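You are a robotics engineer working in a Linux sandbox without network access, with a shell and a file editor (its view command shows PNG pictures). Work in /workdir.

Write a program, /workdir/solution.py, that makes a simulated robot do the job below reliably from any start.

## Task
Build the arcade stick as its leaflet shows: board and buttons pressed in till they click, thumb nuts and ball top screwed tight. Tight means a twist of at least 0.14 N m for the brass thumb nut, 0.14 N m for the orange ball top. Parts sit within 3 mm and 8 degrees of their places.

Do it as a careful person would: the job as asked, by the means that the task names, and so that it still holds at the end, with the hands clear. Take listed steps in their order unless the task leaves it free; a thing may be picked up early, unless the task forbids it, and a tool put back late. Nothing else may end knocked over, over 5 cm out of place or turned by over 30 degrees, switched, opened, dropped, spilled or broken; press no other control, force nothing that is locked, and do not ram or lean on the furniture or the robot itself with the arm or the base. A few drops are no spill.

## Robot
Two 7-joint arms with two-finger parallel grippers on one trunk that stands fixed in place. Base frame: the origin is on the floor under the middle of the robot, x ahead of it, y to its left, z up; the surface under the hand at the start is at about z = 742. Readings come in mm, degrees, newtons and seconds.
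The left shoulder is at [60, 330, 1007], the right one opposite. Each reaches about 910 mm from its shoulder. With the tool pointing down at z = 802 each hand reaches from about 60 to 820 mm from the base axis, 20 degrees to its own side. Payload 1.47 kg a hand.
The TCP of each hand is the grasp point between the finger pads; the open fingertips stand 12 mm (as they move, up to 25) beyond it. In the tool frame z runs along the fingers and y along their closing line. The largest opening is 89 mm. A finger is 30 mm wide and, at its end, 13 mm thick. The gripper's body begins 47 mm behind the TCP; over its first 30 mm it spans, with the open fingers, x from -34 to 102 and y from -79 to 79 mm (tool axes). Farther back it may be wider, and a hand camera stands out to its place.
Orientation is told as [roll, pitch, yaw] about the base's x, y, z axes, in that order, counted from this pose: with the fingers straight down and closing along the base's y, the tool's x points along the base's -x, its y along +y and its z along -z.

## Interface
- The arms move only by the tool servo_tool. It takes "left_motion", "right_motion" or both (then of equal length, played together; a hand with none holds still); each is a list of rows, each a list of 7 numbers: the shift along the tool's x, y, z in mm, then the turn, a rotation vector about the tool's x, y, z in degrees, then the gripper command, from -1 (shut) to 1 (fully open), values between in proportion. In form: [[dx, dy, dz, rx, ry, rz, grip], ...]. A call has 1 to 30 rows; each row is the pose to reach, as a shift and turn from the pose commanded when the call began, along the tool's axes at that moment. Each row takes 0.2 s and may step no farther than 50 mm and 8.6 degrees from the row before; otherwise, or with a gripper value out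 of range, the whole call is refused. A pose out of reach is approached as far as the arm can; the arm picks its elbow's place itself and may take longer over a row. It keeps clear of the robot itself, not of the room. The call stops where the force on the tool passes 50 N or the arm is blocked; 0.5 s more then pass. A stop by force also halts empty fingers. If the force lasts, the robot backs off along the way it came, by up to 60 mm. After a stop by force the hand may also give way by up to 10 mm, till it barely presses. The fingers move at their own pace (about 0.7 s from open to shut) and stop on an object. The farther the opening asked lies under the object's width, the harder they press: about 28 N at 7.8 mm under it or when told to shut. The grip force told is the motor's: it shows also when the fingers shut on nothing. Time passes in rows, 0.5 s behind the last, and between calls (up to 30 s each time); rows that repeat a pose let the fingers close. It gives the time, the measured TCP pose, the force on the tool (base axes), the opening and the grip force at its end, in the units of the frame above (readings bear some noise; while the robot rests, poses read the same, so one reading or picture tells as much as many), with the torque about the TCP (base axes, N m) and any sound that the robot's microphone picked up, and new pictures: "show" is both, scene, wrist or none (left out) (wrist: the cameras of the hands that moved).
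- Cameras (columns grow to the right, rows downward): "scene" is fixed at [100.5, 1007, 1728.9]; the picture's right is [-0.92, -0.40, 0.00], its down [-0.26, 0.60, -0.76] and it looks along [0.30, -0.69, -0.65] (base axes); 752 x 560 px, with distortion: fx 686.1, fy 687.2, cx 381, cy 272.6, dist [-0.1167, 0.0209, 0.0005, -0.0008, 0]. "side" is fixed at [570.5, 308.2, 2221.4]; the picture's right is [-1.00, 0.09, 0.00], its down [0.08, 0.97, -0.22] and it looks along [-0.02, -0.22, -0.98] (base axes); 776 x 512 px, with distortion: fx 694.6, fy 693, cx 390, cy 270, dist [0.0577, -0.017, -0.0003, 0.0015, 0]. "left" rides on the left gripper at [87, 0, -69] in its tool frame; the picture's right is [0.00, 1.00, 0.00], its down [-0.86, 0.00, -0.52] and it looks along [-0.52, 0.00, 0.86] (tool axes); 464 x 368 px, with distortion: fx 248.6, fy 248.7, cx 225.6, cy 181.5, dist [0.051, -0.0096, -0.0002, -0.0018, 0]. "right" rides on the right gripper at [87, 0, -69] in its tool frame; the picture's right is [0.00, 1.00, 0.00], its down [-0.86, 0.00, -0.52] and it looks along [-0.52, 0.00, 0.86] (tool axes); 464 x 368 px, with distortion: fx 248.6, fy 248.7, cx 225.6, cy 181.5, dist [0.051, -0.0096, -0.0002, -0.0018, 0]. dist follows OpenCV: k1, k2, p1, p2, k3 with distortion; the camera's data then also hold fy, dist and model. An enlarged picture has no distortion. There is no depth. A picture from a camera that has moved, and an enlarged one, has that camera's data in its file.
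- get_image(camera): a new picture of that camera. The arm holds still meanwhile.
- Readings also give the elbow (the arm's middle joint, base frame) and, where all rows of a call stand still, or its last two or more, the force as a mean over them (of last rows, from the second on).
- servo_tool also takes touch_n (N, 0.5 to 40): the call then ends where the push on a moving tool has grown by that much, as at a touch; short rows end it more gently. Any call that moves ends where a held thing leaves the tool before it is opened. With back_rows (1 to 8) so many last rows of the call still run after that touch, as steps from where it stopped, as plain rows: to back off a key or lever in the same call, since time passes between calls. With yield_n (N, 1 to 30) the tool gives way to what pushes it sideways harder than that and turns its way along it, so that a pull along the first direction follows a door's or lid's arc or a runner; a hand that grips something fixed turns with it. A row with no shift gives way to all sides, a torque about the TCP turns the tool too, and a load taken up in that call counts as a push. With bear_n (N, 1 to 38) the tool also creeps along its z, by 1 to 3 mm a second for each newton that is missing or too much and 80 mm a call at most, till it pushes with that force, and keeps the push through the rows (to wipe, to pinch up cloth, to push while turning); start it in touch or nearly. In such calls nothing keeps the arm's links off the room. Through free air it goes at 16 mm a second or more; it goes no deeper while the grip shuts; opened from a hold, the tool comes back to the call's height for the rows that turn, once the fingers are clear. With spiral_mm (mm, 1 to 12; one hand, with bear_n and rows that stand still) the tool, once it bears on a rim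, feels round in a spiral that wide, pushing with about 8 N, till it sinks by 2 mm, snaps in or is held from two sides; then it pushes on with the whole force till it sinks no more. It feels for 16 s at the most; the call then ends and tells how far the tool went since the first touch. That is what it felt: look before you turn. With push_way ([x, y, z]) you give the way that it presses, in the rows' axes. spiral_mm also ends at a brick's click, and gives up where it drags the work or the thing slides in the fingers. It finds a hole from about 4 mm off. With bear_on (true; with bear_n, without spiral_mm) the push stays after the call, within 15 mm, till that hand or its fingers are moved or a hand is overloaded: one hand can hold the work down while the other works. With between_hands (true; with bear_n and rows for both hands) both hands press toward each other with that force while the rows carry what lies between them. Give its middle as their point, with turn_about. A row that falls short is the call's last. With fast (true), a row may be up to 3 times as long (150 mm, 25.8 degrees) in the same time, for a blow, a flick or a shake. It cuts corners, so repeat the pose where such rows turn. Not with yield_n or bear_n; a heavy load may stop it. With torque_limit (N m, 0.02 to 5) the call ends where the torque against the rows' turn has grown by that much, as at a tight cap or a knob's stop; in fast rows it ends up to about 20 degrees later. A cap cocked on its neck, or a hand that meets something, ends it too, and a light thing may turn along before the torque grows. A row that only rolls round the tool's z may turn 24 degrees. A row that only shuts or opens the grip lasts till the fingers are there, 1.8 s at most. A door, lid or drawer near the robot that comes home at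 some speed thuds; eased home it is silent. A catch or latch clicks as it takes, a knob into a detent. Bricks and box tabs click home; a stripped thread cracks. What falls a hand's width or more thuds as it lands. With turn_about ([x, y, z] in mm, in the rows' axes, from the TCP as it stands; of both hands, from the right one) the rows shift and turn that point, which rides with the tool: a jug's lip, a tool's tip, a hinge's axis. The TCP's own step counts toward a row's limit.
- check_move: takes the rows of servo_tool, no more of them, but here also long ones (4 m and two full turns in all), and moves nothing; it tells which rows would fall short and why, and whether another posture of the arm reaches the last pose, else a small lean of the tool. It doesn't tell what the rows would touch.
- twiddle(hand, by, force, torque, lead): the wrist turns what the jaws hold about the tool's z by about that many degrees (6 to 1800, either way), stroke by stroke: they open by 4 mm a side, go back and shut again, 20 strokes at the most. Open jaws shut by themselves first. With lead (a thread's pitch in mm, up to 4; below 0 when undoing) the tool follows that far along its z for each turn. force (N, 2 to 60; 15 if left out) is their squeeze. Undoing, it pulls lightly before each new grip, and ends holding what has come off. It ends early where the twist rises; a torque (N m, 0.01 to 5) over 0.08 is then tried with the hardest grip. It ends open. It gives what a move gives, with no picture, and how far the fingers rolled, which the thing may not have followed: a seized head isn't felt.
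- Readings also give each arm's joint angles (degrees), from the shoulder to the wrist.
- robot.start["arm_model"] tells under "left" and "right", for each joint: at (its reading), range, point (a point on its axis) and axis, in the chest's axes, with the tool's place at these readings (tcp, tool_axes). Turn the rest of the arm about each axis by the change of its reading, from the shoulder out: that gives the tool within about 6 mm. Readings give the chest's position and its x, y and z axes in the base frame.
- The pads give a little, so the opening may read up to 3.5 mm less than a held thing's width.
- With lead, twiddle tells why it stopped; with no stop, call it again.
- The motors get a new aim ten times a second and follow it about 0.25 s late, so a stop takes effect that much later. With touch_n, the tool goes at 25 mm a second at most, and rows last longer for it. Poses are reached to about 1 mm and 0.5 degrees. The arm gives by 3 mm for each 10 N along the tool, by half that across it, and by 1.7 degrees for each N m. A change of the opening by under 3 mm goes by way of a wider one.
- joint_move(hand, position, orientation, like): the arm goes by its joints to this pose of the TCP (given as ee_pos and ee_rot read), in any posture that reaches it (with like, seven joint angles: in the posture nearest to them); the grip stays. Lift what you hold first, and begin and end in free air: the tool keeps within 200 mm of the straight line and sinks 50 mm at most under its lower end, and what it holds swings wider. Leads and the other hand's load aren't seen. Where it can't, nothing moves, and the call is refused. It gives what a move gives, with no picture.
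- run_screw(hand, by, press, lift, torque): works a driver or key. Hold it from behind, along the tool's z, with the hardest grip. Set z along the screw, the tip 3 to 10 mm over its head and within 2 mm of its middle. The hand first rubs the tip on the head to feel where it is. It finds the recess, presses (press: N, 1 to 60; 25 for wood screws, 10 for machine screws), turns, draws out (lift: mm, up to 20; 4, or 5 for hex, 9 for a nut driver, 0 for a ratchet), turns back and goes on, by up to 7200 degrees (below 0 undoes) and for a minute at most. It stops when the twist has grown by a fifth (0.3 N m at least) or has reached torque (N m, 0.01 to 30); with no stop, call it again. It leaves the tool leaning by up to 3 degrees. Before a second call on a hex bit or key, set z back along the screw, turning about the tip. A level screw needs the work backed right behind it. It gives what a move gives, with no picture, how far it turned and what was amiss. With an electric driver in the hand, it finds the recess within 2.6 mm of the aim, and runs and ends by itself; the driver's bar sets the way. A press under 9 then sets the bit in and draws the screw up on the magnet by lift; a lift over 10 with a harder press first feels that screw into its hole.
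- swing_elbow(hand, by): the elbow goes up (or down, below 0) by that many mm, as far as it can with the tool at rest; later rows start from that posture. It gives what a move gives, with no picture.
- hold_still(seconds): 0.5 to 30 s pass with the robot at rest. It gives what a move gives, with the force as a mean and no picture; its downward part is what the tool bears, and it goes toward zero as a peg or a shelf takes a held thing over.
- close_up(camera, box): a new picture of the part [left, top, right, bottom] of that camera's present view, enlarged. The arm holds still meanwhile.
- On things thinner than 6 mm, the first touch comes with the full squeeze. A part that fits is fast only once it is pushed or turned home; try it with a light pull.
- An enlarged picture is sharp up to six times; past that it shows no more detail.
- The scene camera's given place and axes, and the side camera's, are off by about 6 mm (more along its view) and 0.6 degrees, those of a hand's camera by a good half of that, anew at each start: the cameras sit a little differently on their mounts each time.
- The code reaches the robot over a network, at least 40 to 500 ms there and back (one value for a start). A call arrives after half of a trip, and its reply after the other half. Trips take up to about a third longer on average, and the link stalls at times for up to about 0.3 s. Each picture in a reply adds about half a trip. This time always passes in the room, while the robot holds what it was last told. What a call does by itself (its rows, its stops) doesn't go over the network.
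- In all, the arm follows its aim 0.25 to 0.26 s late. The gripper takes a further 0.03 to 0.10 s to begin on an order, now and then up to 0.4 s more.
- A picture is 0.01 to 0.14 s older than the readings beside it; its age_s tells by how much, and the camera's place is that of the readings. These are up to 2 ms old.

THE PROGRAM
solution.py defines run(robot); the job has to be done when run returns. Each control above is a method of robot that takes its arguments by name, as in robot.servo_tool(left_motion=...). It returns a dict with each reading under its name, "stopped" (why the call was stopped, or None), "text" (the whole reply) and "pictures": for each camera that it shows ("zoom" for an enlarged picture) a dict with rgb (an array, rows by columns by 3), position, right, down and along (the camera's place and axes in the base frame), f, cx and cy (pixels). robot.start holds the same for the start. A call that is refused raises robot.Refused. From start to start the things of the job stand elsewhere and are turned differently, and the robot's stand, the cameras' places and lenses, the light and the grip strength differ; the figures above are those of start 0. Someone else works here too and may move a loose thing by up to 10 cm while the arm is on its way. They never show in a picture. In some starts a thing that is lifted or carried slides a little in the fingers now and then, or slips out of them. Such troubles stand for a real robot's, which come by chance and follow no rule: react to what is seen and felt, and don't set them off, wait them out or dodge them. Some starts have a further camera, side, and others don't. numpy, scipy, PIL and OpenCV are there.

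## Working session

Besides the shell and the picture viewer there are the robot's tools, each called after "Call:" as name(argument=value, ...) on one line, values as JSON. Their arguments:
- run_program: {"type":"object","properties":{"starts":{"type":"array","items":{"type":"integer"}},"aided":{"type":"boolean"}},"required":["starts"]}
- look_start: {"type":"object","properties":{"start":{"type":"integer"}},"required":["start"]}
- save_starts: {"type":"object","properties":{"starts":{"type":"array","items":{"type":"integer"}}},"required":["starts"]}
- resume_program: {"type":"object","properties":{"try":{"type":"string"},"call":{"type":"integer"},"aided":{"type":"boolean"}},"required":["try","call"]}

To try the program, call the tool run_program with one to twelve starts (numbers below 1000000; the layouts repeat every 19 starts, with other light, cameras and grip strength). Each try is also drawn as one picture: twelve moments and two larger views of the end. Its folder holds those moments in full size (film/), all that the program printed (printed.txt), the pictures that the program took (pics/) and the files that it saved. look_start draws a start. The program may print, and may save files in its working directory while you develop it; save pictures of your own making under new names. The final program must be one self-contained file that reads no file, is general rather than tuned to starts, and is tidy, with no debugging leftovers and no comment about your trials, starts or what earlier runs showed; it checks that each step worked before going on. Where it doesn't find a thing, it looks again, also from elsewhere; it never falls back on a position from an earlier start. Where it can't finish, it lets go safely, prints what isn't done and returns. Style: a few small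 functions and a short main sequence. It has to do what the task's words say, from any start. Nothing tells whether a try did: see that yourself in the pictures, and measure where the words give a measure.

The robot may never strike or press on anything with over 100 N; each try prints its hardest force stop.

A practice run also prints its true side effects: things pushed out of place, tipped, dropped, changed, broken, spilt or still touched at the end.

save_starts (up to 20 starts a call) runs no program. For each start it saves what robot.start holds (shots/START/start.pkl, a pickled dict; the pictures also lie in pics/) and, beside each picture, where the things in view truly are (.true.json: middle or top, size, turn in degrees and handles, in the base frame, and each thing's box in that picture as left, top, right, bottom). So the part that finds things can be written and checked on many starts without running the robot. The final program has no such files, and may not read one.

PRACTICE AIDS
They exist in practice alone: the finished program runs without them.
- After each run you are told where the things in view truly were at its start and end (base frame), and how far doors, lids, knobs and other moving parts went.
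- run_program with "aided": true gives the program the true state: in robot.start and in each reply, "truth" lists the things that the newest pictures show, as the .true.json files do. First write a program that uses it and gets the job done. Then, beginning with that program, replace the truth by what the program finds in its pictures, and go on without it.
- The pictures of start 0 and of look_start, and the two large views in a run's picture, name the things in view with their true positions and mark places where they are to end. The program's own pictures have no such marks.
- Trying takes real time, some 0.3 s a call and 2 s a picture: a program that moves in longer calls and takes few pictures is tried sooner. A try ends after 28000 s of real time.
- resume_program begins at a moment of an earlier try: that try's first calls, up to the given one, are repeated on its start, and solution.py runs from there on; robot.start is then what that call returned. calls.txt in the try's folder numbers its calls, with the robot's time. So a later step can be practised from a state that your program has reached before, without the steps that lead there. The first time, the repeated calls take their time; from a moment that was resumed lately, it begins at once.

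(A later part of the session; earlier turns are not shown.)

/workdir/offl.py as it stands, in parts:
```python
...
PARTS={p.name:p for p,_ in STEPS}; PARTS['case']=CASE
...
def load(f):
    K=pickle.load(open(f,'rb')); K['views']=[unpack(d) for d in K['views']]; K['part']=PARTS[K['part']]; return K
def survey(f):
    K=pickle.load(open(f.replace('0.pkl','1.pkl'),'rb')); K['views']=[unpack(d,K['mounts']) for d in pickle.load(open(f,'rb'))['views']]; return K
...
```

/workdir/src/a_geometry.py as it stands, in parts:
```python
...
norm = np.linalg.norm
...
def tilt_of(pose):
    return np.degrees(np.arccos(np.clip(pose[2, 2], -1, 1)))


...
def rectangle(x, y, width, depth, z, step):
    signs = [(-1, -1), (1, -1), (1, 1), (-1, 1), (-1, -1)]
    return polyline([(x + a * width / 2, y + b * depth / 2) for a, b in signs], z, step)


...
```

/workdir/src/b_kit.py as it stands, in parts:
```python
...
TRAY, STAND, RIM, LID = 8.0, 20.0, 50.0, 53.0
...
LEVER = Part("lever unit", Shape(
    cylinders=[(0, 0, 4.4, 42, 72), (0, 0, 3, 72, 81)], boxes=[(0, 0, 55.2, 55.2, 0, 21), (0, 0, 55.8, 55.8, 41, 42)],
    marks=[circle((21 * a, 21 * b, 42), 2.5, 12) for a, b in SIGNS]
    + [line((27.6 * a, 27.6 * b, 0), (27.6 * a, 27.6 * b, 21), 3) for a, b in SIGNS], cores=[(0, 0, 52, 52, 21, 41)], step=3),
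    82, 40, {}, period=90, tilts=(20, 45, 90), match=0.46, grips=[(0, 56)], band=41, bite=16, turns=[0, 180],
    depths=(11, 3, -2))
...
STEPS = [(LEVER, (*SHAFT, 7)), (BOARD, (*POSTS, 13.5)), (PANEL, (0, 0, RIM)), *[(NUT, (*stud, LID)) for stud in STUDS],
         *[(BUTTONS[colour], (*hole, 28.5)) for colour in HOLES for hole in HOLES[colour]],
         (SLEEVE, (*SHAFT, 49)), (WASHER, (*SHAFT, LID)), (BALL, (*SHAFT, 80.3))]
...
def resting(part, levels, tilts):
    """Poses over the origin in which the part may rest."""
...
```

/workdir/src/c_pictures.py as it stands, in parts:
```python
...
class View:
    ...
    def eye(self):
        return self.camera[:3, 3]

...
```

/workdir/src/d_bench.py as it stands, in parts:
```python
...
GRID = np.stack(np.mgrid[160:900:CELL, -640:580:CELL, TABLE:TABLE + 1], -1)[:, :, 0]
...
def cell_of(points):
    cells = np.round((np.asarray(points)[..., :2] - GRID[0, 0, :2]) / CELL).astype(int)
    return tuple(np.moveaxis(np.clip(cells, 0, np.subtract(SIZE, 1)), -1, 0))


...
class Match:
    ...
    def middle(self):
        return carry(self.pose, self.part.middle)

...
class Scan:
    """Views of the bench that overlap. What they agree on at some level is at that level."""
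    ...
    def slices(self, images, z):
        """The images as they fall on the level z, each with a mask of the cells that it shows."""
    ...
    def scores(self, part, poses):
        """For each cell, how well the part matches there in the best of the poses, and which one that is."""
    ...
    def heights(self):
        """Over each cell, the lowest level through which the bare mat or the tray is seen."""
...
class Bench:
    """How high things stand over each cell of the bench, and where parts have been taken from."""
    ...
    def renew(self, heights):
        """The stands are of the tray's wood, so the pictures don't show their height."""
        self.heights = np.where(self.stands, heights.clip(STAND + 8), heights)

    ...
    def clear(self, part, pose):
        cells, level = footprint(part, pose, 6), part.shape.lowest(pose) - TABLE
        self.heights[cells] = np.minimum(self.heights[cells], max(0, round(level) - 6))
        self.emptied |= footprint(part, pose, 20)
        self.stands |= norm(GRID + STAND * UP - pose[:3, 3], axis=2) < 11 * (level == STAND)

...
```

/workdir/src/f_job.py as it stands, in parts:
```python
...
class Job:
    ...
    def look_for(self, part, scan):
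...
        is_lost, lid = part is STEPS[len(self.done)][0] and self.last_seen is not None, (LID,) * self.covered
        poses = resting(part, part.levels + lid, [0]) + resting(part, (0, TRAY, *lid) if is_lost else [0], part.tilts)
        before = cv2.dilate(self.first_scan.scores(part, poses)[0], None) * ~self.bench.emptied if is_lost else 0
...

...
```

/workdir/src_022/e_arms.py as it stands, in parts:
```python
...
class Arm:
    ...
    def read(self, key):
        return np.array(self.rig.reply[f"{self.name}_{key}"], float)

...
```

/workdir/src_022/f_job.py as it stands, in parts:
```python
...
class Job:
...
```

```bash
cd /workdir && cat src/f_job.py
```

```text
# ---------------------------------------------------------------- grasps

BRUSH = 2.0                # how far the shut fingertips may be aimed into what a part lies on
PITCHES = (-20, 65)        # between these the hand clears the mat


@dataclass(eq=False)
class Grasp:
    part: Part
    tool: np.ndarray
    width: float
    held: np.ndarray               # the part's pose in the tool's frame
    risk: float = 0.0              # a cost for holding less well than others

    def tool_for(self, pose):
        return pose @ inv(self.held)

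    @property
    def opening(self):
        """With which the fingers come down."""
        return self.width + (8 if self.part is PANEL else 14)

    @property
    def pitch(self):
        """The tool's pitch at which the part is upright."""
        return np.degrees(np.arctan2(self.held[0, 2], -self.held[2, 2]))

    @property
    def lean_left(self):
        """How far from upright the part must be set down."""
        return abs(self.pitch - np.clip(self.pitch, *PITCHES))


def above_table(tool, width, points=()):
    """How far the fingertips, or the lowest of the points, are above the table."""
    corners = carry(tool, [(x, 0, fingertip(width)) for x in (-15, 15)])
    return np.vstack([corners, *points])[:, 2].min() - TABLE


def panel_grasps(pose, pitch=45):
    """The fingers are too wide for the holes, but with the tool pitched a corner of each goes into one."""
    depth = min(9, pose[2, 3] + 2.7 - TABLE)
    for a, b in combinations(np.array(HOLES["red"] + HOLES["yellow"]), 2):
        width = norm(b - a) - 2 * np.sqrt(15 ** 2 - depth ** 2)
        for flip in (-90, 90):
            tool = tool_pose(0 * UP, np.degrees(np.arctan2(*(b - a)[::-1])) + flip, pitch)
            tool = centred(tool, (-15, 0, fingertip(width)), np.r_[(a + b) / 2, 3 - depth])
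            yield Grasp(PANEL, pose @ tool, width, inv(tool), risk=1.8 * (64 - norm(b - a)))


def grasps(part, pose, floor):
    """The ways to take the part: from above or with a lean, mid-pad or off it, and always square to its axis."""
    turns = np.arange(0, 360, part.period or 15)
    if not part.period and 10 < tilt_of(pose) < 170:
        turns = np.degrees(np.arctan2(pose[2, 1], pose[2, 0])) + np.array([0, 180])
    for turn, (across, width), pitch, aside in product(turns, part.grips, (-20, -10, 0, 10, 20, 30), (0, -8, 8)):
        jaws = pose @ upright(0 * UP, turn + across)
        if abs(jaws[2, 1]) < 0.4:
            tool = tool_pose(0 * UP, heading_of(jaws), pitch)
            tool = centred(tool, (aside, 0, fingertip(width) - part.bite), carry(pose, part.band * UP))
            shortfall = max(0, floor - above_table(tool, width))
            risk = 1.5 * abs(aside) + shortfall + 20 * max(0, shortfall + 1 - part.bite - min(3, part.height / 4))
            tool = raised(tool, max(0, shortfall - BRUSH))
            yield Grasp(part, tool, width, inv(tool) @ pose @ upright(0 * UP, turn), risk)


def is_seated(part, pose, seat):
    """Whether the part is in its place, or needs only to be pressed or screwed home."""
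    offset = inv(seat) @ pose
    turned = part.period and abs(wrap(yaw_of(offset), part.period)) > 4
    slack = part.depths[1] + 1 if part.crown or part.lead else max(2.5, part.depths[1] / 4)
    return norm(offset[:2, 3]) < (8 if part is PANEL else 2.8) and offset[2, 3] < slack and tilt_of(offset) < 8 and not turned


# ---------------------------------------------------------------- the job

TRIES = 10                 # for each step of the leaflet
CROWDED = 200              # from this cost on, the hand feels its way
AIMS = [0 * UP, *circle(0 * UP, 0.9, 6)[[0, 2, 4, 1, 3, 5], :3]]       # for a part that doesn't go in at once


class Job:
    def __init__(self, robot):
        self.rig = Rig(robot)
        self.arms = [Arm(self.rig, "left"), Arm(self.rig, "right")]
        self.bench, self.is_calibrated = Bench(), False
        self.arm = self.case = self.grasp = self.first_scan = None
        self.shaft = 0 * UP                             # how far the lever's shaft stands from its place
        self.surveys, self.matches, self.missed, self.done = 0, [], [], []
        self.last_seen, self.visited = None, []         # the present part's pose, and the poses tried for it
        self.balked = []                                # the tool's poses in which the fingers didn't get hold of it

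    @property
    def covered(self):
        return is_covered(self.done)

    @property
    def landmark(self):
        """What the case is known by, and how high up that is."""
        return (lid_with(self.done), RIM) if self.covered else (CASE, 0)

    def on_case(self, point):
        return self.case is not None and CASE_ROOM.contains(carry(inv(self.case), point))

    def floor_under(self, part, pose):
        """The level of what is round the part: the mat, the tray or the lid."""
        if self.covered and self.on_case(carry(pose, part.middle)):
            return LID
        return TRAY * (part.shape.lowest(pose) > TABLE + TRAY - 2.5)

    def use(self, arm):
        for other in self.arms:
            if other is not arm:
                other.park()
        self.arm = arm
        return arm

    def go_to_best(self, options):
        """Of the options (cost, arm, poses to visit, label), starts on the best that can be done; gives its label."""
        now, may_unwind = {arm: arm.pose for arm in self.arms}, not self.grasp or self.grasp.part is not PANEL

        def rating(option):
            cost, arm, poses, _ = option
            effort = norm((poses[0] - now[arm])[:3, 3]) + abs(arm.winding(poses[0]) - arm.winding(now[arm]))
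            repeats = sum(other is arm and norm((poses[0] - pose)[:3] * (1, 1, 1, 0.03)) < 0.6 for other, pose in self.visited)
            return cost + effort / 25 + 40 * repeats + arm.strain(poses[0]) + arm.strain(poses[-1])

        rated = sorted(((rating(option), option) for option in options), key=lambda pair: pair[0])
        for total, (cost, arm, poses, label) in rated[:40]:
            if total < np.inf and self.use(arm).can_visit(poses, may_unwind):
                self.visited.append((arm, poses[0]))
                arm.travel(poses[0], **{"touch_n": 12} if cost >= CROWDED else {})
                return label
        raise Setback("no hand can get there")

    # Finding things

    def scan(self):
        """Views of the whole bench, each time from other places."""
        views, aside = [], (0, 60, -40)[self.surveys % 3]
        stops = [(390, 450), (390, 250), (390, 50), (560, 50), (560, 250), (560, 450)]
        for arm in self.arms:
            self.use(arm).set_opening(0)
            for winding, route in [(38, stops), (200, stops[::-1])]:
                for x, y in route:
                    tcp = np.array([x, arm.side * (y + aside), TABLE + 245])
                    arm.move(*arm.route(arm.pose, arm.wound(tcp, winding)))
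                    views.append(arm.look())
        self.surveys += 1
        return views

    def survey(self):
        """Maps the bench, and notes where the case is and where the parts that are left may be."""
        views = self.scan()
        if not self.is_calibrated:
            panel = Scan(views).search(PANEL, resting(PANEL, [STAND], [0]), 1)[0][0]
            for arm in self.arms[::-1]:
                panel = self.use(arm).calibrate(panel)
        scan, self.is_calibrated, self.matches = Scan(views), True, []
        self.first_scan = self.first_scan or scan
        self.bench.renew(scan.heights())
        if self.case is None:
            part, level = self.landmark
            self.locate_case(raised(scan.search(part, resting(part, [level], [0]), 1)[0][0], -level))
        for part, count in Counter(part for part, _ in STEPS[len(self.done):]).items():
            matches = self.look_for(part, scan)
            self.matches += matches
            for match in sorted(matches, key=lambda match: -match.score)[:count]:
                self.bench.stamp(part, match.pose)

    def look_for(self, part, scan):
        """The part's likeliest places. One that has got lost isn't likely where something looked like it before."""
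        is_lost, lid = part is STEPS[len(self.done)][0] and self.last_seen is not None, (LID,) * self.covered
        poses = resting(part, part.levels + lid, [0]) + resting(part, (0, TRAY, *lid) if is_lost else [0], part.tilts)
        before = cv2.dilate(self.first_scan.scores(part, poses)[0], None) * ~self.bench.emptied if is_lost else 0
        return [self.weigh(part, *match) for match in scan.search(part, poses, 9 if part is NUT else 5, 0.6 * before)]

    def weigh(self, part, pose, score):
        """A match counts for less among other things, and for nothing where its like is already built in."""
        match = Match(part, pose, score)
        if not self.on_case(match.middle):
            match.score *= 0.6 + 0.4 * self.bench.bareness(match.middle, part.radius + 12)
        if any(other is part and match.is_near(carry(self.case, place)) for other, place in self.done):
            match.score = 0
        return match

    def rating(self, match):
        """Low where the part was missed before or another one matches better."""
        doubts = [other for other in self.matches if other.score > match.score]
        doubts += [other for other in self.missed if other.part is match.part]
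        return match.score * 0.6 ** sum(match.is_near(other.middle) for other in doubts)

    def find(self, part):
        """Looks closely at the likeliest places of the part till it is there; gives its pose."""
        if self.last_seen is not None:
            with suppress(NotThere):
                return self.inspect(part, self.last_seen)
        likely = sorted((match for match in self.matches if match.part is part), key=self.rating, reverse=True)[:3]
        for match in [match for match in likely if self.rating(match) > 0.65 * self.rating(likely[0])]:
            self.matches.remove(match)
            with suppress(NotThere):
                return self.inspect(part, match.pose)
            self.missed.append(match)
        raise Setback(f"no {part.name} is in sight")

    def inspect(self, part, guess):
        """Looks closely from two sides, or all round a loose ball; gives the part's pose near the guess."""
        middle, views = carry(guess, part.middle), []
        count, likeness = (3, 0.72) if part is BALL and middle[2] < TABLE + 80 else (2, 0.89)
        for _ in range(count):
            options = []
            for arm in self.arms:
                tools = [arm.facing(middle, 225 + 0.7 * part.radius, *turn) for turn in product(ANY_TURN, (0, -20, 20))]
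                tools = [tool for tool in tools
                         if all((tool @ arm.mount)[:3, 2] @ view.camera[:3, 2] < likeness for view in views)]
                options += [(crowding + 180 - tilt_of(tool), arm, [tool], None)
                            for tool, crowding in zip(tools, self.bench.crowding(tools, 89, middle))]
                arm.set_opening(89)
            self.go_to_best(options)
            views.append(self.arm.look_at(part, guess))
        on_lid = self.covered and self.on_case(middle)
        pose, quality = identify(views, part, guess, (TABLE + LID) * on_lid)
        if quality < part.match:
            raise NotThere(f"the {part.name} isn't where it was expected")
        return pose

    def locate_case(self, guess):
        (part, level), self.case = self.landmark, None
        self.case = raised(self.inspect(part, raised(guess, level)), -level)

    def follow_case(self):
        """Sees where the covered case is now, from where the hand stands."""
        part, level = self.landmark
        seen, quality = track(self.arm.look(), part, raised(self.case, level))
        self.case = raised(seen, -level) if quality > 0.9 * part.match else None
        if self.case is None:
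            raise Setback("the case has moved")

    # Taking and carrying

    def advance(self, part, pose, goals):
        """Brings the part to one of the goals, or to where it is easier to take; gives the pose in which it is left."""
        self.bench.clear(part, pose)
        grasp, direct = self.go_to_best(self.ways_to_take(part, pose, goals))
        if self.take(grasp, pose):
            self.balked = []
            return self.insert(goals) if direct else self.set_down()
        self.balked.append(grasp.tool)
        return pose if len(self.balked) < 2 or part is PANEL else self.drag(part, pose)

    def ways_to_take(self, part, pose, goals):
        """Options labelled with a grasp, and with whether it lets the part go straight to one of the goals."""
        floor = self.floor_under(part, pose)
        ways = list(panel_grasps(pose) if part is PANEL else grasps(part, pose, floor))
        costs = self.bench.crowding([way.tool for way in ways], [way.opening for way in ways], carry(pose, part.middle), floor)
        for (grasp, cost), arm in product(zip(ways, costs), self.arms):
            cost += grasp.risk + 80 * sum(abs(tool[:3, 1] @ grasp.tool[:3, 1]) > 0.7 for tool in self.balked)
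            path = [raised(grasp.tool, 45), grasp.tool]
            if abs(grasp.pitch) < part.lean:
                for end in sorted((grasp.tool_for(self.case @ goal) for goal in goals), key=arm.strain)[:2]:
                    yield cost, arm, [*path, end], (grasp, True)
            if part is not PANEL:
                yield cost + 60 + 5 * grasp.lean_left + 180 - tilt_of(grasp.tool), arm, path, (grasp, False)

    def take(self, grasp, pose):
        """Has a last look at the part, and picks it up; tells whether it came up with the fingers."""
        arm, part = self.arm, grasp.part
        arm.work_fingers(grasp.opening)
        seen, quality = track(arm.look_at(part, pose), part, pose)
        if quality < 0.8 * part.match:
            raise Setback(f"the {part.name} has moved")
        tool = nudged(grasp.tool, (seen - pose)[:3, 3])
        arm.settle(raised(tool, part.bite + min(12, part.height - part.band) + 4), 1.0)
        if arm.lower(tool, 4) > part.bite:
            return False
        if self.rig.reply["stopped"]:
            arm.move(raised(arm.pose, max(0, fingertip(grasp.width) - fingertip(arm.opening) - BRUSH)))
        arm.work_fingers(0)
        grasp.held = inv(arm.pose) @ tool @ grasp.held
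        if not 3 < arm.opening < grasp.width + 8 or arm.move(raised(arm.pose, 30), step=10, touch_n=12):
            arm.let_go()
            return False
        self.grasp = grasp
        self.check_grasp()
        return True

    def drag(self, part, pose):
        """Slides a part that is hemmed in towards more room, with the shut fingertips on its top; gives its pose."""
        floor, top = self.floor_under(part, pose), np.r_[carry(pose, part.middle)[:2], part.shape.hull(pose)[:, 2].max()]
        shift, self.balked = self.bench.way_out(top, part.radius, floor), []
        tools = [centred(tool_pose(top, yaw, pitch), (-pitch / 2, 0, fingertip(0)), top)
                 for yaw, pitch in product(ANY_TURN, (0, 30))]
        self.touch(tools, self.bench.crowding(tools, 0, top, floor), 8, 3)
        self.arm.move(nudged(self.arm.pose, shift), step=3, bear_n=4)
        self.arm.move(raised(self.arm.pose, 25), step=8)
        return nudged(pose, 0.7 * shift)

    def touch(self, tools, costs, height, force):
        """Comes down with shut fingers from the height over one of the poses, till they push with the force."""
        for arm in self.arms:
            arm.set_opening(0)
        tool = self.go_to_best([(cost, arm, [raised(tool, 35), tool], tool)
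                                for arm in self.arms for tool, cost in zip(tools, costs)])
        self.arm.settle(raised(tool, height), 1.0)
        self.arm.lower(raised(tool, -8), force)

    def check_grasp(self):
        """Makes sure that the part is still in the fingers, and sees how it sits there."""
        arm, part, guess = self.arm, self.grasp.part, self.arm.pose @ self.grasp.held
        if arm.opening < 3:
            raise Setback(f"the {part.name} has slipped out")
        view = arm.look_at(part, guess)
        level, free = track(view, part, guess), max(free_fits([view], part, [guess]), key=lambda fit: fit[1])
        slid = abs(free[0] - level[0])[2, 3] > 1.6 or norm(turn_of(free[0] @ inv(level[0]))) > 2
        pose, quality = free if slid and free[1] > level[1] + 0.14 or part is PANEL else level
        if quality < 0.7 * part.match:
            raise Setback(f"the {part.name} isn't held as it should be")
        self.grasp.held = inv(arm.pose) @ pose

    def free_spots(self):
        """Poses of the tool, with costs, that stand the held part as upright as can be where both hands reach it."""
        opening, grasp, part = self.arm.opening, self.grasp, self.grasp.part
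        room = CELL * cv2.distanceTransform(np.uint8(self.bench.heights == 0), cv2.DIST_L2, 5)[::10, ::10].ravel()
        spots = GRID[::10, ::10].reshape(-1, 3)
        costs = 2 * (part.radius + 35 - room).clip(0) + norm(spots - (500, 0, TABLE), axis=1) / 8
        for k in costs.argsort()[:24]:
            tools = [tool_pose(spots[k], yaw, np.clip(grasp.pitch, *PITCHES)) for yaw in ANY_TURN]
            tools = [centred(tool, carry(grasp.held, part.middle), spots[k]) for tool in tools]
            height = above_table(tools[0], opening, part.shape.hull(tools[0] @ grasp.held))
            tools = [raised(tool, 0.5 - height) for tool in tools]
            yield from zip(costs[k] + self.bench.crowding(tools, opening + 10, spots[k]), tools)

    def set_down(self):
        """Stands the held part on a free spot, or lays the panel back where it was; gives its pose."""
        arm, grasp, part = self.arm, self.grasp, self.grasp.part
        spots = [(CROWDED, grasp.tool_for(self.last_seen))] if part is PANEL else self.free_spots()
        arm.lower(self.go_to_best([(cost, arm, [raised(tool, 15), tool], tool) for cost, tool in spots]), 4)
        pose = arm.pose @ grasp.held
        return self.release(levelled(part, pose) if tilt_of(pose) < 30 else pose)

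    def release(self, pose):
        self.arm.let_go()
        self.grasp, self.last_seen = None, pose
        return pose

    # Putting together

    def insert(self, goals):
        """Brings the held part to one of the goals, which are poses in the case's frame, and lets it go there."""
        arm, grasp, part = self.arm, self.grasp, self.grasp.part
        entry, caught, free = part.depths
        tools = [grasp.tool_for(self.case @ goal) for goal in goals]
        goal = self.go_to_best([(0, arm, [raised(tool, entry + 15), tool], goal) for tool, goal in zip(tools, goals)])
        self.rig.clicked = False
        for aim in AIMS:
            if self.covered:
                self.follow_case()
            self.check_grasp()
            tool = nudged(grasp.tool_for(self.case @ goal), aim)
            if 180 - tilt_of(tool) > part.lean + 10:
                raise Setback(f"the {part.name} has turned in the fingers")
            arm.settle(raised(tool, entry + 2), 0.4)
            if arm.feel_in(raised(tool, free), caught - free, part is WASHER) or self.rig.clicked:
                break
            arm.move(raised(arm.pose, 15), step=5)
        else:
            raise Setback(f"the {part.name} doesn't go in")
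        pose = self.release(raised(self.case @ goal, 1.5 * bool(part.crown) + 4 * bool(part.lead)))
        if self.covered:
            self.follow_case()
        elif part is not PANEL:
            self.locate_case(self.case)
        return pose

    def press(self, part, seat):
        """Presses the part home with shut fingers till it clicks."""
        tcp = carry(seat, (part.crown + fingertip(0)) * UP)
        tools = [tool_pose(tcp, yaw_of(seat) + turn) for turn in ((0, 180) if part is BOARD else ANY_TURN)]
        for force in (10, 25):
            if not self.rig.clicked:
                self.touch(tools, np.zeros(len(tools)), min(part.depths[1], 10) + 3, force)
        if not self.rig.clicked and self.inspect(part, seat)[2, 3] > seat[2, 3] + 0.7:
            raise Setback(f"the {part.name} didn't click")

    def screw(self, part, pose, place):
        """Turns the part down its thread till it is seated and tight."""
        tight, width = False, part.grips[0][1]
        for _ in range(4):
            tcp = carry(pose, (part.band - part.bite + 1 + fingertip(width)) * UP)
            tools = [(arm, arm.wound(tcp, 170)) for arm in self.arms]
            tool = self.go_to_best([(0, arm, [raised(tool, 35), tool], tool) for arm, tool in tools])
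            arm = self.arm
            arm.set_opening(width + 12)
            arm.settle(raised(tool, part.height), 0.6)
            arm.lower(tool, 5)
            arm.work_fingers(0)
            if tight:
                arm.twiddle(-240, force=40, lead=-part.lead)
                arm.work_fingers(0)
            arm.bear(3)
            tight = arm.tighten(part.lead)
            arm.let_go()
            self.case = nudged(self.case, (arm.pose - tool)[:3, 3] * (1, 1, 0))
            self.follow_case()
            pose = self.inspect(part, self.case @ frame(place))
            if tight and pose[2, 3] < TABLE + place[2] + 1.8:
                return
        raise Setback(f"the {part.name} doesn't come tight")

    def mount(self, part, place):
        """Brings a part to its place, if need be by way of the bench, and makes it fast there."""
        for arm in self.arms:
            if arm.is_twisted:
                arm.park()
        self.bench.stamp_case(self.case, self.done)
        pose = self.find(part)
        for _ in range(9):
            self.last_seen, seat = pose, self.case @ frame(place)
            if is_seated(part, pose, seat):
                return self.fasten(part, pose, place)
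            # The wrist can't give the panel half a turn in one grasp, so then it is first laid crosswise on the case.
            crosswise = part is PANEL and abs(yaw_of(inv(seat) @ pose)) > 130
            goals = CROSSWISE if crosswise else [upright(place, turn) for turn in part.turns]
            pose = self.inspect(part, self.advance(part, pose, goals))
        raise Setback(f"the {part.name} doesn't go into its place")

    def fasten(self, part, pose, place):
        if part.crown:
            self.press(part, self.case @ frame(place))
        if part.lead:
            self.screw(part, pose, place)
        if part is PANEL:
            self.case = raised(pose, -RIM)
        if part is SLEEVE:
            self.shaft = (carry(inv(self.case), carry(pose, part.middle)) - place) * (1, 1, 0)

    # Recovering

    def empty_hand(self):
        if self.grasp and self.arm.opening > 3:
            self.set_down()
        self.grasp = None

    def build_in(self, part, place):
        """Does one step of the leaflet; after each setback it looks over the bench and tries again."""
        self.rig.clicked, self.last_seen, self.visited, self.balked = False, None, [], []
        for tries in range(TRIES):
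            try:
                self.empty_hand()
                if not self.is_calibrated or tries:
                    self.survey()
                self.mount(part, place + self.shaft)
                return self.done.append((part, place))
            except Setback as setback:
                if tries == TRIES - 1:
                    raise
                print(f"Looking again: {setback}.")

    def withdraw(self):
        for step in (self.empty_hand, *[arm.park for arm in self.arms]):
            with suppress(Setback):
                step()


def run(robot):
    job = Job(robot)
    try:
        for part, place in STEPS:
            job.build_in(part, place)
        print("The arcade stick is built.")
    except Setback as setback:
        print(f"Stopped, since {setback}. Not done: {', '.join(part.name for part, _ in STEPS[len(job.done):])}.")
    job.withdraw()
```

```bash
cd /workdir && cat offl.py sub.py build.py mock.py sm.py lg.sh ctx.sh; ls runs | tail -15
```

```text
import os,glob,types,pickle,time,json,sys
for f in sorted(glob.glob('/workdir/src/*.py')): exec(compile(open(f).read(),f,'exec'))
np.set_printoptions(suppress=True,linewidth=180,precision=2)
PARTS={p.name:p for p,_ in STEPS}; PARTS['case']=CASE
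def P(pose): return f'{pose[:3,3].round(1).tolist()} yaw {yaw_of(pose):.1f} tilt {tilt_of(pose):.1f}'
def unpack(d,mounts=None):
    v=View.__new__(View); v.rgb=cv2.imdecode(d['rgb'],1); v.f,v.centre,v.tool,v.opening=d['f'],d['centre'],d['tool'],d['opening']
    v.arm=types.SimpleNamespace(name=d['arm'],mount=mounts[d['arm']] if mounts else d['mount'],gains=np.float32(d["gains"]/min(d["gains"]))); return v
def load(f):
    K=pickle.load(open(f,'rb')); K['views']=[unpack(d) for d in K['views']]; K['part']=PARTS[K['part']]; return K
def survey(f):
    K=pickle.load(open(f.replace('0.pkl','1.pkl'),'rb')); K['views']=[unpack(d,K['mounts']) for d in pickle.load(open(f,'rb'))['views']]; return K
def draw(v,E=None):
    im=v.rgb.copy()
    if E is not None:
      for u,w in v.project(E[:,:3]):
        if abs(u)<3000 and abs(w)<3000: cv2.circle(im,(int(u*16),int(w*16)),12,(255,0,255),-1,cv2.LINE_AA,4)
    return im[...,::-1]
def show(views,part,pose,floor=0): return np.hstack([draw(v,placed(pose,v.outline(part.shape,pose,floor))) for v in views])
def truth(start):
    seen={}
    for f in glob.glob(f'/workdir/shots/{start%19}/pics/*.true.json'):
        for t in json.load(open(f))['things']: seen[(t['name'],tuple(t['centre']))]=t
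    out={}
    for k,t in sorted(seen.items()): out.setdefault(t['name'],[]).append(upright([*t['centre'][:2],t['foot_top_z'][0]],t['yaw']))
    return out
NAMES={'thumb nut':'brass thumb nut','red button':'red arcade button','yellow button':'yellow arcade button','green button':'green arcade button','sleeve':'orange shaft sleeve','dust washer':'black dust washer','board':'green encoder board','lever unit':'lever unit','top panel':'top panel','case':'arcade stick case'}
def sub(p,a,b,n=1):
    s=open(p).read(); assert s.count(a)==n,(p,a,s.count(a)); open(p,'w').write(s.replace(a,b))
A,B,C,D,E_,F='src/a_geometry.py','src/b_kit.py','src/c_pictures.py','src/d_bench.py','src/e_arms.py','src/f_job.py'
import glob,sys,pickle
s=''.join(open(f).read() for f in sorted(glob.glob('/workdir/src/*.py'))).rstrip('\n')+'\n'
if len(sys.argv)>1:
    L=[pickle.load(open(f'/workdir/shots/{k}/start.pkl','rb'))['left_ee_pos'] for k in range(19)]
    s+=open('/workdir/hooks.py').read()+f'LAYOUTS={L}\n'
    if sys.argv[1]!='-': s+=open(sys.argv[1]).read()
open('/workdir/solution.py','w').write(s)
import sys,os,glob,pickle,types,copy,json
s=int(sys.argv[1]); os.makedirs('/tmp/m',exist_ok=True); os.chdir('/tmp/m')
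for f in glob.glob('/tmp/m/*'): os.remove(f)
src=open('/workdir/solution.py').read()
a=src.index('# ======== development hooks')
exec(compile(src[:a],'solution.py','exec'))
tr0,id0,bf0_=track,identify,free_fits
FULL=len(sys.argv)>2
def track(view,part,guess,*a):
    if FULL: tr0(view,part,guess,*a)
    return guess,0.9
def free_fits(views,part,guesses,floor=0):
    if FULL: bf0_(views,part,guesses,floor)
    return [(guesses[0],0.9)]
def identify(views,part,guess,floor):
    if FULL: id0(views,part,guess,floor)
    return guess,0.9
f0=sorted(glob.glob(f'/workdir/runs/*_start{s}/k*_survey0.pkl'))[0]
S=pickle.load(open(f0,'rb')); M=pickle.load(open(f0.replace('0.pkl','1.pkl'),'rb'))['mounts']
scan0=Job.scan
def scan(self):
    scan0(self); V=[]
    for d in S['views']:
        arm=self.arms[d['arm']=='right']; arm.mount=M[d['arm']]
        v=View.__new__(View); v.rgb=cv2.imdecode(d['rgb'],1); v.f,v.centre,v.tool,v.opening,v.arm=d['f'],d['centre'],d['tool'],d['opening'],arm; V.append(v)
    return V
Job.scan=scan
cal0=Arm.calibrate
def cal(self,p):
    m=self.mount
    try: cal0(self,p)
    except Setback: pass
    self.mount=m; return p
Arm.calibrate=cal
exec(compile('\n'*src[:a].count('\n')+src[a:],'solution.py','exec'))
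class Robot:
    class Refused(Exception): pass
    def __init__(self):
        self.start=pickle.load(open(f'/workdir/shots/{s}/start.pkl','rb')); self.r={k:v for k,v in self.start.items() if k!='pictures'}; self.r['stopped']=None
    def pose(self,h): return tool_pose(self.r[h+'_ee_pos'],*self.r[h+'_ee_rot'][::-1])
    def set(self,h,p):
        self.r=dict(self.r); self.r[h+'_ee_pos']=p[:3,3].round(1).tolist(); self.r[h+'_ee_rot']=Rotation.from_matrix((p@frame(turn=(0,180,0)))[:3,:3]).as_euler('xyz',degrees=True).round(1).tolist()
        arm=[a for a in ARMS if a.name==h][0]; self.r[h+'_joint angles']=[0]*6+[arm.winding(p)-180]
    def servo_tool(self,**k):
        h=list(k)[0].split('_')[0]; rows=np.array(k[h+'_motion']); assert 1<=len(rows)<=30
        json.dumps(k)
        P_=[np.eye(4)]+[frame(r[:3],r[3:6]) for r in rows]
        for a,b in zip(P_,P_[1:]): assert norm((a-b)[:3,3])<=50 and norm(turn_of(inv(a)@b))<=8.6
        self.set(h,self.pose(h)@P_[-1]); self.r[h+'_opening']=(rows[-1][6]+1)*44.4 or (self.r[h+'_opening']-14 if len(rows)==1 and self.r[h+'_opening']>20 else self.r[h+'_opening']); self.r['t']+=0.2*len(rows)+0.8; self.r['text']='heard: snap' if k.get('touch_n')==10 else ''
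        return self.r
    def check_move(self,**k):
        json.dumps(k); assert len(list(k.values())[0])<=30; return dict(text='every row is in reach')
    def twiddle(self,**k):
        json.dumps(k); self.r=dict(self.r,text='rose to the torque'); return self.r
    def joint_move(self,**k):
        json.dumps(k); self.set(k['hand'],tool_pose(k['position'],k['orientation'][2])); return self.r
    def close_up(self,camera,box):
        assert 0<=box[0]<box[2]<=464 and 0<=box[1]<box[3]<=368,box
        z=464/(box[2]-box[0]); return dict(text='',pictures={'zoom':dict(rgb=np.random.randint(0,255,(374,464,3),np.uint8),f=248.6*z,cx=(225.6-box[0])*z,cy=(181.5-box[1])*z)})
ARMS=[]; i0=Arm.__init__
def init(self,*a): i0(self,*a); ARMS.append(self)
Arm.__init__=init
run(Robot())
import re,glob,sys
for f in sorted(glob.glob('runs/%s_start*/log.txt'%sys.argv[1]),key=lambda f:int(f.split('start')[1].split('/')[0])):
    out=[];cur=None
    for l in open(f):
        if l.startswith('STEP'): w=l.split(); out.append(' '+w[1]+w[2][0]+':'); continue
        if not out: out.append('pre:')
        if l.startswith('SETBACK'): out.append('!')
        elif l.startswith('DONE'): pass
        elif re.match(r'    t\d+ ',l):
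            who=l.split()[3]
            if 'heard' in l:
                h=re.search(r'heard: ([^|\n]*)',l)[1].strip(); out.append({'snap':'*' if 'press' in who else '+'}.get(h,'<'+h+'>'))
            if who.startswith('bear<feel'): out.append('S')
            elif who.startswith('insert<'): out.append('R')
            elif who.startswith('lower<set_down'): out.append('D')
            elif who.startswith('joint') or (who.startswith('park') and 'joint' in l): out.append('J')
            elif who.startswith('twiddle'): out.append('('+re.search(r'rolled: ([-\d]+)',l)[1]+('T' if 'rose to the torque' in l else 's' if 'slip' in l else '?' if 'stopped:' in l else '')+')')
            elif 'stopped' in l and not who.startswith(('lower<feel','lower<press')): out.append('['+who.split('<')[0]+'<'+(who.split('<')+[''])[1][:5]+']')
    print(f.split('/')[1][9:],''.join(out))
#!/bin/bash
# lg.sh RUN START STEP N [EXCLUDE]
awk "/^STEP $3 /{f=1} f" runs/$1_start$2/log.txt | grep -v "scan<\|^ found\|park<\|${5:-options}" | sed -E 's/ j\[[^]]*\]//; s/ \[[0-9]+\] / /; s/; the commanded pose.*//; s/the force on the tool changed by as much as was asked/TOUCH/; s/<go_to_best//; s/<mount//g' | cut -c1-170 | head -$4
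#!/bin/bash
# ctx.sh RUN START PATTERN BEFORE AFTER [WIDTH]
grep -v "scan<\|^ found\|options\|park<" runs/$1_start$2/log.txt | sed -E 's/ j\[[^]]*\]//; s/ \[[0-9]+\] / /; s/; the commanded pose.*//; s/the force on the tool changed by as much as was asked/TOUCH/' | grep -B$4 -A$5 -m${7:-1} -E "$3" | cut -c1-${6:-190}
021_start51
021_start52
021_start53
022_start0
022_start1
022_start10
022_start11
022_start15
022_start2
022_start3
022_start4
022_start6
022_start7
022_start8
022_start9
```

```bash
cd /workdir && cat > t19.py <<'E'
exec(open('offl.py').read())
from multiprocessing import Pool
def job_for(K,done):
    j=Job.__new__(Job); j.bench=Bench(); j.case=K['case']; j.done=STEPS[:done]; j.last_seen=None; j.missed=[]; j.matches=[]; return j
def go(a):
    run,st,k,true=a
    F=sorted(glob.glob(f'runs/{run}_start{st}/k*_survey0.pkl')); K=survey(F[0]); j=job_for(K,0); j.first_scan=Scan(K['views'])
    K=survey(F[k])
    for f in sorted(glob.glob(f'runs/{run}_start{st}/k*_take_*.pkl')+glob.glob(f'runs/{run}_start{st}/k*_close_on_*.pkl')):
        if f<F[k]: T=pickle.load(open(f,'rb')); j.bench.clear(PARTS[T['part']],T['pose'])
    scan=Scan(K['views']); H=scan.heights(); part=LEVER
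    out=f'{run} {st} {F[k]}\n'
    c=cell_of(np.array(true)); sl=(slice(c[0]-70,c[0]+70),slice(c[1]-70,c[1]+70))
    ims=[]
    for z in (0,28,56):
        tot,cnt=0,1e-3
        for (im,seen),w in zip(scan.slices([v.rgb for v in scan.views],z),scan.steepness):
            ww=(seen*(w/255.)**3)[...,None]; tot=tot+im*ww; cnt=cnt+ww
        ims.append(np.uint8(tot/cnt)[sl][::-1,::-1,::-1])
    ims.append(cv2.applyColorMap(np.uint8(np.sqrt(H.clip(0,300)/300)*255),cv2.COLORMAP_TURBO)[sl][::-1,::-1])
    for tilt in (0,20,45,90):
        poses=resting(part,(0,TRAY),[tilt]); s,w=scan.scores(part,poses); s0,_=j.first_scan.scores(part,poses)
        near=norm(GRID[...,:2]-true,axis=2)<16; cc=np.unravel_index((s*near).argmax(),SIZE); g=np.unravel_index(s.argmax(),SIZE)
        out+=f'  tilt {tilt} near {s[cc]:.2f} at {GRID[cc][:2]} before {cv2.dilate(s0,None)[cc]:.2f} emptied {j.bench.emptied[cc]} | global {s[g]:.2f} at {GRID[g][:2]}\n'
        if tilt in (0,90): ims.append(cv2.applyColorMap(np.uint8(s.clip(0,.8)/.8*255),cv2.COLORMAP_TURBO)[sl][::-1,::-1])
    return out,cv2.resize(np.hstack(ims),None,fx=2,fy=2)
R=Pool(2).map(go,[('021',50,1,(526,57)),('022',0,1,(627,40)),('022',0,4,(693,147)),('022',2,4,(479,-46))])
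for o,_ in R: print(o)
cv2.imwrite('v/a.png',np.vstack([i for _,i in R]))
E
export OMP_NUM_THREADS=1 OPENBLAS_NUM_THREADS=1; time python3 t19.py
```

```text
021 50 runs/021_start50/k008_survey0.pkl
  tilt 0 near 0.47 at [522.  68.] before 0.34 emptied False | global 0.68 at [ 502. -506.]
  tilt 20 near 0.41 at [524.  70.] before 0.30 emptied False | global 0.56 at [ 502. -506.]
  tilt 45 near 0.37 at [524.  68.] before 0.28 emptied False | global 0.48 at [ 506. -432.]
  tilt 90 near 0.55 at [524.  58.] before 0.22 emptied False | global 0.55 at [524.  58.]

022 0 runs/022_start0/k008_survey0.pkl
  tilt 0 near 0.50 at [626.  28.] before 0.27 emptied False | global 0.72 at [ 562. -556.]
  tilt 20 near 0.43 at [624.  26.] before 0.24 emptied False | global 0.54 at [ 558. -488.]
  tilt 45 near 0.39 at [626.  40.] before 0.26 emptied False | global 0.49 at [ 562. -486.]
  tilt 90 near 0.43 at [630.  38.] before 0.20 emptied False | global 0.54 at [602.   8.]

022 0 runs/022_start0/k028_survey0.pkl
  tilt 0 near 0.44 at [694. 160.] before 0.19 emptied False | global 0.72 at [ 562. -556.]
  tilt 20 near 0.37 at [696. 162.] before 0.19 emptied False | global 0.54 at [ 556. -548.]
  tilt 45 near 0.35 at [686. 146.] before 0.19 emptied False | global 0.48 at [ 564. -486.]
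  tilt 90 near 0.51 at [694. 146.] before 0.28 emptied False | global 0.52 at [ 564. -526.]

022 2 runs/022_start2/k021_survey0.pkl
  tilt 0 near 0.47 at [486. -50.] before 0.35 emptied False | global 0.70 at [ 562. -556.]
  tilt 20 near 0.40 at [480. -56.] before 0.32 emptied False | global 0.52 at [ 558. -552.]
  tilt 45 near 0.47 at [472. -50.] before 0.30 emptied False | global 0.47 at [472. -50.]
  tilt 90 near 0.38 at [464. -48.] before 0.36 emptied False | global 0.52 at [718. -42.]

real	1m35.373s
user	2m38.263s
sys	0m26.532s
```

View /workdir/v/a.png

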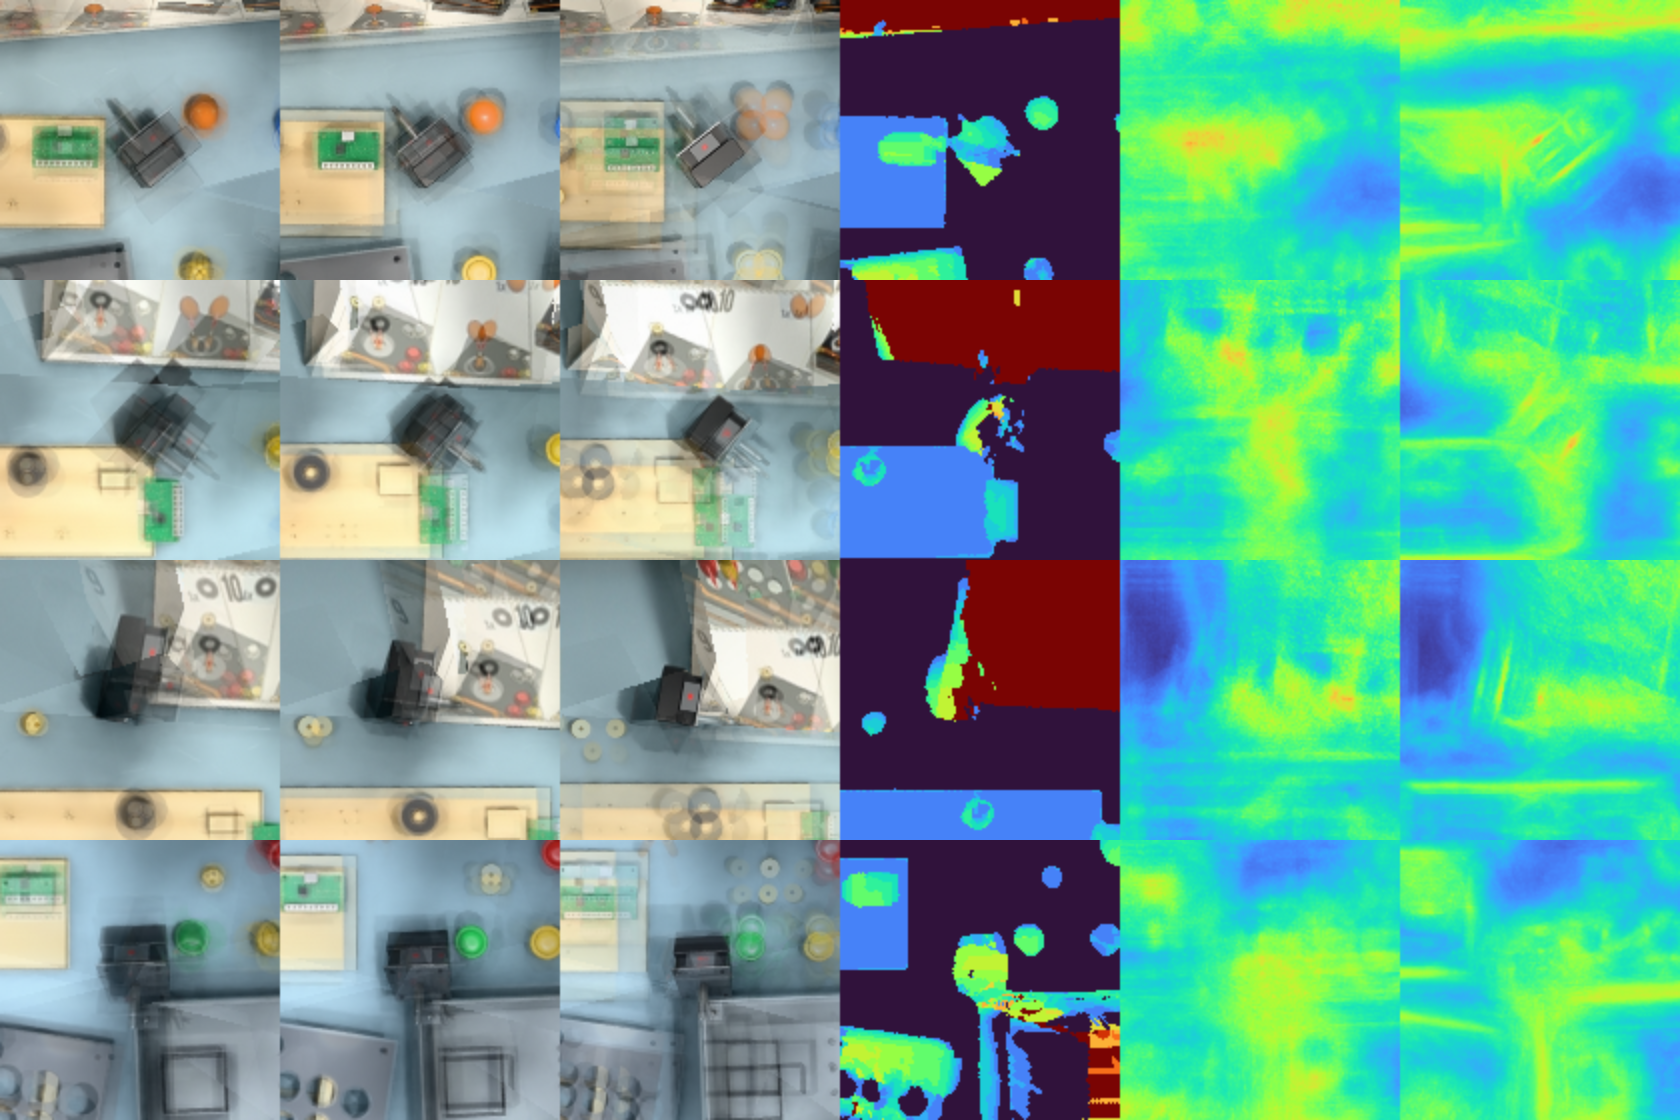

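```bash
cd /workdir && cat t16.py; cat t15.py; cat > t20.py <<'E'
exec(open('offl.py').read())
from multiprocessing import Pool
def job_for(K,done):
    j=Job.__new__(Job); j.bench=Bench(); j.case=K['case']; j.done=STEPS[:done]; j.last_seen=None; j.missed=[]; j.matches=[]; return j
SP={'rim':rectangle(0,0,48,48,10,12),'in':np.vstack([rectangle(0,0,36,36,z,18) for z in (8,26)])}
def go(a):
    run,st,k,true=a
    F=sorted(glob.glob(f'runs/{run}_start{st}/k*_survey0.pkl')); K=survey(F[0]); j=job_for(K,0); j.first_scan=Scan(K['views'])
    out=f'{run} {st} {F[k]} true {true}\n'
    j.bench.renew(j.first_scan.heights())
    for name,sp in SP.items():
        LEVER.spots={'black':sp}; M=sorted(j.look_for(LEVER,j.first_scan),key=lambda m:-m.score)[:3]
        out+=f'  first {name} '+str([(m.middle.round().astype(int).tolist(),round(tilt_of(m.pose)),round(float(m.score),2)) for m in M])+'\n'
    K=survey(F[k]); j.last_seen=np.eye(4)
    for f in sorted(glob.glob(f'runs/{run}_start{st}/k*_take_*.pkl')+glob.glob(f'runs/{run}_start{st}/k*_close_on_*.pkl')):
        if f<F[k]: T=pickle.load(open(f,'rb')); j.bench.clear(PARTS[T['part']],T['pose'])
    scan=Scan(K['views']); j.bench.renew(scan.heights())
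    for name,sp in SP.items():
        LEVER.spots={'black':sp}; M=sorted(j.look_for(LEVER,scan),key=lambda m:-m.score)[:3]
        out+=f'  lost {name} '+str([(m.middle.round().astype(int).tolist(),round(tilt_of(m.pose)),round(float(m.score),2)) for m in M])+'\n'
    return out
for o in Pool(2).imap(go,[('021',50,1,(526,57)),('022',0,1,(627,40)),('022',0,4,(693,147)),('022',2,4,(479,-46)),('022',1,1,0),('022',2,1,0)]): print(o)
E
export OMP_NUM_THREADS=1 OPENBLAS_NUM_THREADS=1; time python3 t20.py
```

```text
exec(open('offl.py').read())
from multiprocessing import Pool
def job_for(K,done):
    j=Job.__new__(Job); j.bench=Bench(); j.case=K['case']; j.done=STEPS[:done]; j.last_seen=None; j.missed=[]; j.matches=[]; return j
def go(st):
    f=sorted(glob.glob(f'runs/0[12][91]_start{st}/k*_survey0.pkl'))[0]; K=survey(f); scan=Scan(K['views']); j=job_for(K,0); t=time.process_time()
    j.bench.renew(scan.heights()); T=truth(st); out=f'{st}:'
    for part in (LEVER,WASHER,NUT,SLEEVE,BUTTONS['red']):
        M=sorted(j.look_for(part,scan),key=lambda m:-m.score); tr=T[NAMES[part.name]]
        ok=[any(norm(m.middle[:2]-p[:2,3])<9 for p in tr) for m in M]
        out+=f" {part.name[:5]} {sum(ok)}/{len(tr)} {min([m.score for m,o in zip(M,ok) if o],default=0):.2f}>{max([m.score for m,o in zip(M,ok) if not o],default=0):.2f}"
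    return out+f' {time.process_time()-t:.0f}s'
for r in Pool(2).map(go,[38,20,21,42,43,46,47,48,49,50,51,52,53,34,36]): print(r)
exec(open('offl.py').read())
from multiprocessing import Pool
def go(f):
    K=load(f); t=time.process_time(); p,q=identify(K['views'],K['part'],K['guess'],K['floor']); 
    return f,K['q'],q,K['pose'],p,time.process_time()-t,K['part'].name
fs=sorted(sum((glob.glob(g) for g in sys.argv[1:]),[]))
R=Pool(2).map(go,fs)
same=[r for r in R if norm((r[3]-r[4])[:3,3])<0.5 and r[1]>0.5]
for n in {r[6] for r in same}: print(n,'same',sum(r[6]==n for r in same),np.percentile([(r[1],r[2]) for r in same if r[6]==n],[0,10,50,100],axis=0).T.tolist().__repr__()[:0],np.round(np.percentile([(r[1],r[2]) for r in same if r[6]==n],[0,10,50,100],axis=0).T,2).tolist())
low=[r for r in R if r[2]<0.4 and r[1]<0.5]; print('low',len(low),'max cpu',max(r[5] for r in R))
for r in R:
    if not any(r is s for s in same+low): print(r[0][5:-4],f'{r[1]:.2f}->{r[2]:.2f}',P(r[3]),'->',P(r[4]),f'{r[5]:.0f}s')
021 50 runs/021_start50/k008_survey0.pkl true (526, 57)
  first rim [([256, -310, 791], 0, 0.34), ([272, 432, 783], 0, 0.33), ([502, -528, 770], 90, 0.32)]
  first in [([260, -310, 791], 0, 0.36), ([682, -116, 783], 0, 0.34), ([640, -6, 770], 90, 0.27)]
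  lost rim [([510, 48, 791], 0, 0.35), ([494, 100, 770], 90, 0.19), ([550, 10, 770], 90, 0.19)]
  lost in [([514, 50, 783], 0, 0.3), ([392, -90, 783], 0, 0.18), ([580, -598, 770], 90, 0.15)]

022 0 runs/022_start0/k008_survey0.pkl true (627, 40)
  first rim [([524, -56, 783], 0, 0.34), ([392, -58, 770], 90, 0.28), ([556, -580, 770], 90, 0.26)]
  first in [([710, -244, 791], 0, 0.28), ([558, -598, 770], 90, 0.25), ([670, -208, 770], 90, 0.25)]
  lost rim [([606, 6, 778], 90, 0.42), ([644, 52, 778], 90, 0.33), ([586, 58, 770], 90, 0.2)]
  lost in [([606, 8, 770], 90, 0.36), ([642, 50, 778], 90, 0.32), ([590, 60, 770], 90, 0.2)]

022 0 runs/022_start0/k028_survey0.pkl true (693, 147)
  first rim [([524, -56, 783], 0, 0.34), ([392, -58, 770], 90, 0.28), ([556, -580, 770], 90, 0.26)]
  first in [([710, -244, 791], 0, 0.28), ([558, -598, 770], 90, 0.25), ([670, -208, 770], 90, 0.25)]
  lost rim [([694, 146, 770], 90, 0.33), ([704, 208, 770], 90, 0.26), ([552, -574, 778], 90, 0.16)]
  lost in [([692, 148, 770], 90, 0.35), ([698, 208, 770], 90, 0.26), ([708, -240, 791], 0, 0.16)]

022 2 runs/022_start2/k021_survey0.pkl true (479, -46)
  first rim [([538, -20, 783], 0, 0.35), ([730, -158, 791], 0, 0.28), ([680, -130, 770], 90, 0.25)]
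  first in [([730, -158, 791], 0, 0.29), ([544, -594, 770], 90, 0.24), ([686, -120, 770], 90, 0.23)]
  lost rim [([502, -50, 791], 0, 0.37), ([450, -76, 770], 90, 0.22), ([522, -2, 770], 90, 0.19)]
  lost in [([498, -50, 791], 0, 0.34), ([450, -76, 770], 90, 0.21), ([460, -14, 770], 90, 0.19)]

022 1 runs/022_start1/k008_survey0.pkl true 0
  first rim [([642, -170, 770], 90, 0.32), ([646, -50, 770], 90, 0.27), ([686, -142, 791], 0, 0.25)]
  first in [([682, -172, 791], 0, 0.34), ([646, -134, 770], 90, 0.25), ([646, -52, 770], 90, 0.24)]
  lost rim [([558, -34, 770], 90, 0.36), ([514, -64, 770], 90, 0.19), ([524, 6, 770], 90, 0.17)]
  lost in [([518, -40, 770], 90, 0.34), ([578, -28, 770], 90, 0.22), ([570, -584, 778], 90, 0.14)]

022 2 runs/022_start2/k008_survey0.pkl true 0
  first rim [([538, -20, 783], 0, 0.35), ([730, -158, 791], 0, 0.28), ([680, -130, 770], 90, 0.25)]
  first in [([730, -158, 791], 0, 0.29), ([544, -594, 770], 90, 0.24), ([686, -120, 770], 90, 0.23)]
  lost rim [([542, -20, 783], 0, 0.42), ([410, -306, 770], 90, 0.18), ([556, -578, 770], 90, 0.16)]
  lost in [([546, -2, 783], 0, 0.17), ([346, -572, 770], 90, 0.16), ([664, -542, 778], 90, 0.13)]

real	2m51.469s
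user	5m10.504s
sys	0m25.714s
```

```bash
cd /workdir && cat > t21.py <<'E'
exec(open('offl.py').read())
from multiprocessing import Pool
def mosaic(scan,z):
    tot,cnt=0,1e-3
    for (im,seen),w in zip(scan.slices([v.rgb*v.arm.gains for v in scan.views],z),scan.steepness):
        ww=(seen*w)[...,None]; tot=tot+im*ww; cnt=cnt+ww
    return tot/cnt
def go(a):
    run,st,k=a
    F=sorted(glob.glob(f'runs/{run}_start{st}/k*_survey0.pkl')); A=Scan(survey(F[0])['views']); B=Scan(survey(F[k])['views'])
    a,b=mosaic(A,16),mosaic(B,16)
    d=norm(a-b,axis=2)
    sl=(slice(20,330),slice(100,500))
    return np.hstack([np.uint8(b.clip(0,255))[sl][::-1,::-1,::-1],cv2.applyColorMap(np.uint8((d*2).clip(0,255)),cv2.COLORMAP_TURBO)[sl][::-1,::-1]])
R=Pool(2).map(go,[('021',50,1),('022',0,1),('022',0,4),('022',2,4),('021',53,1),('022',8,3)])
cv2.imwrite('v/a.png',np.vstack([np.hstack(R[k:k+2]) for k in (0,2,4)]))
E
export OMP_NUM_THREADS=1 OPENBLAS_NUM_THREADS=1; time python3 t21.py
```

```text
real	0m6.433s
user	0m9.635s
sys	0m2.043s
```

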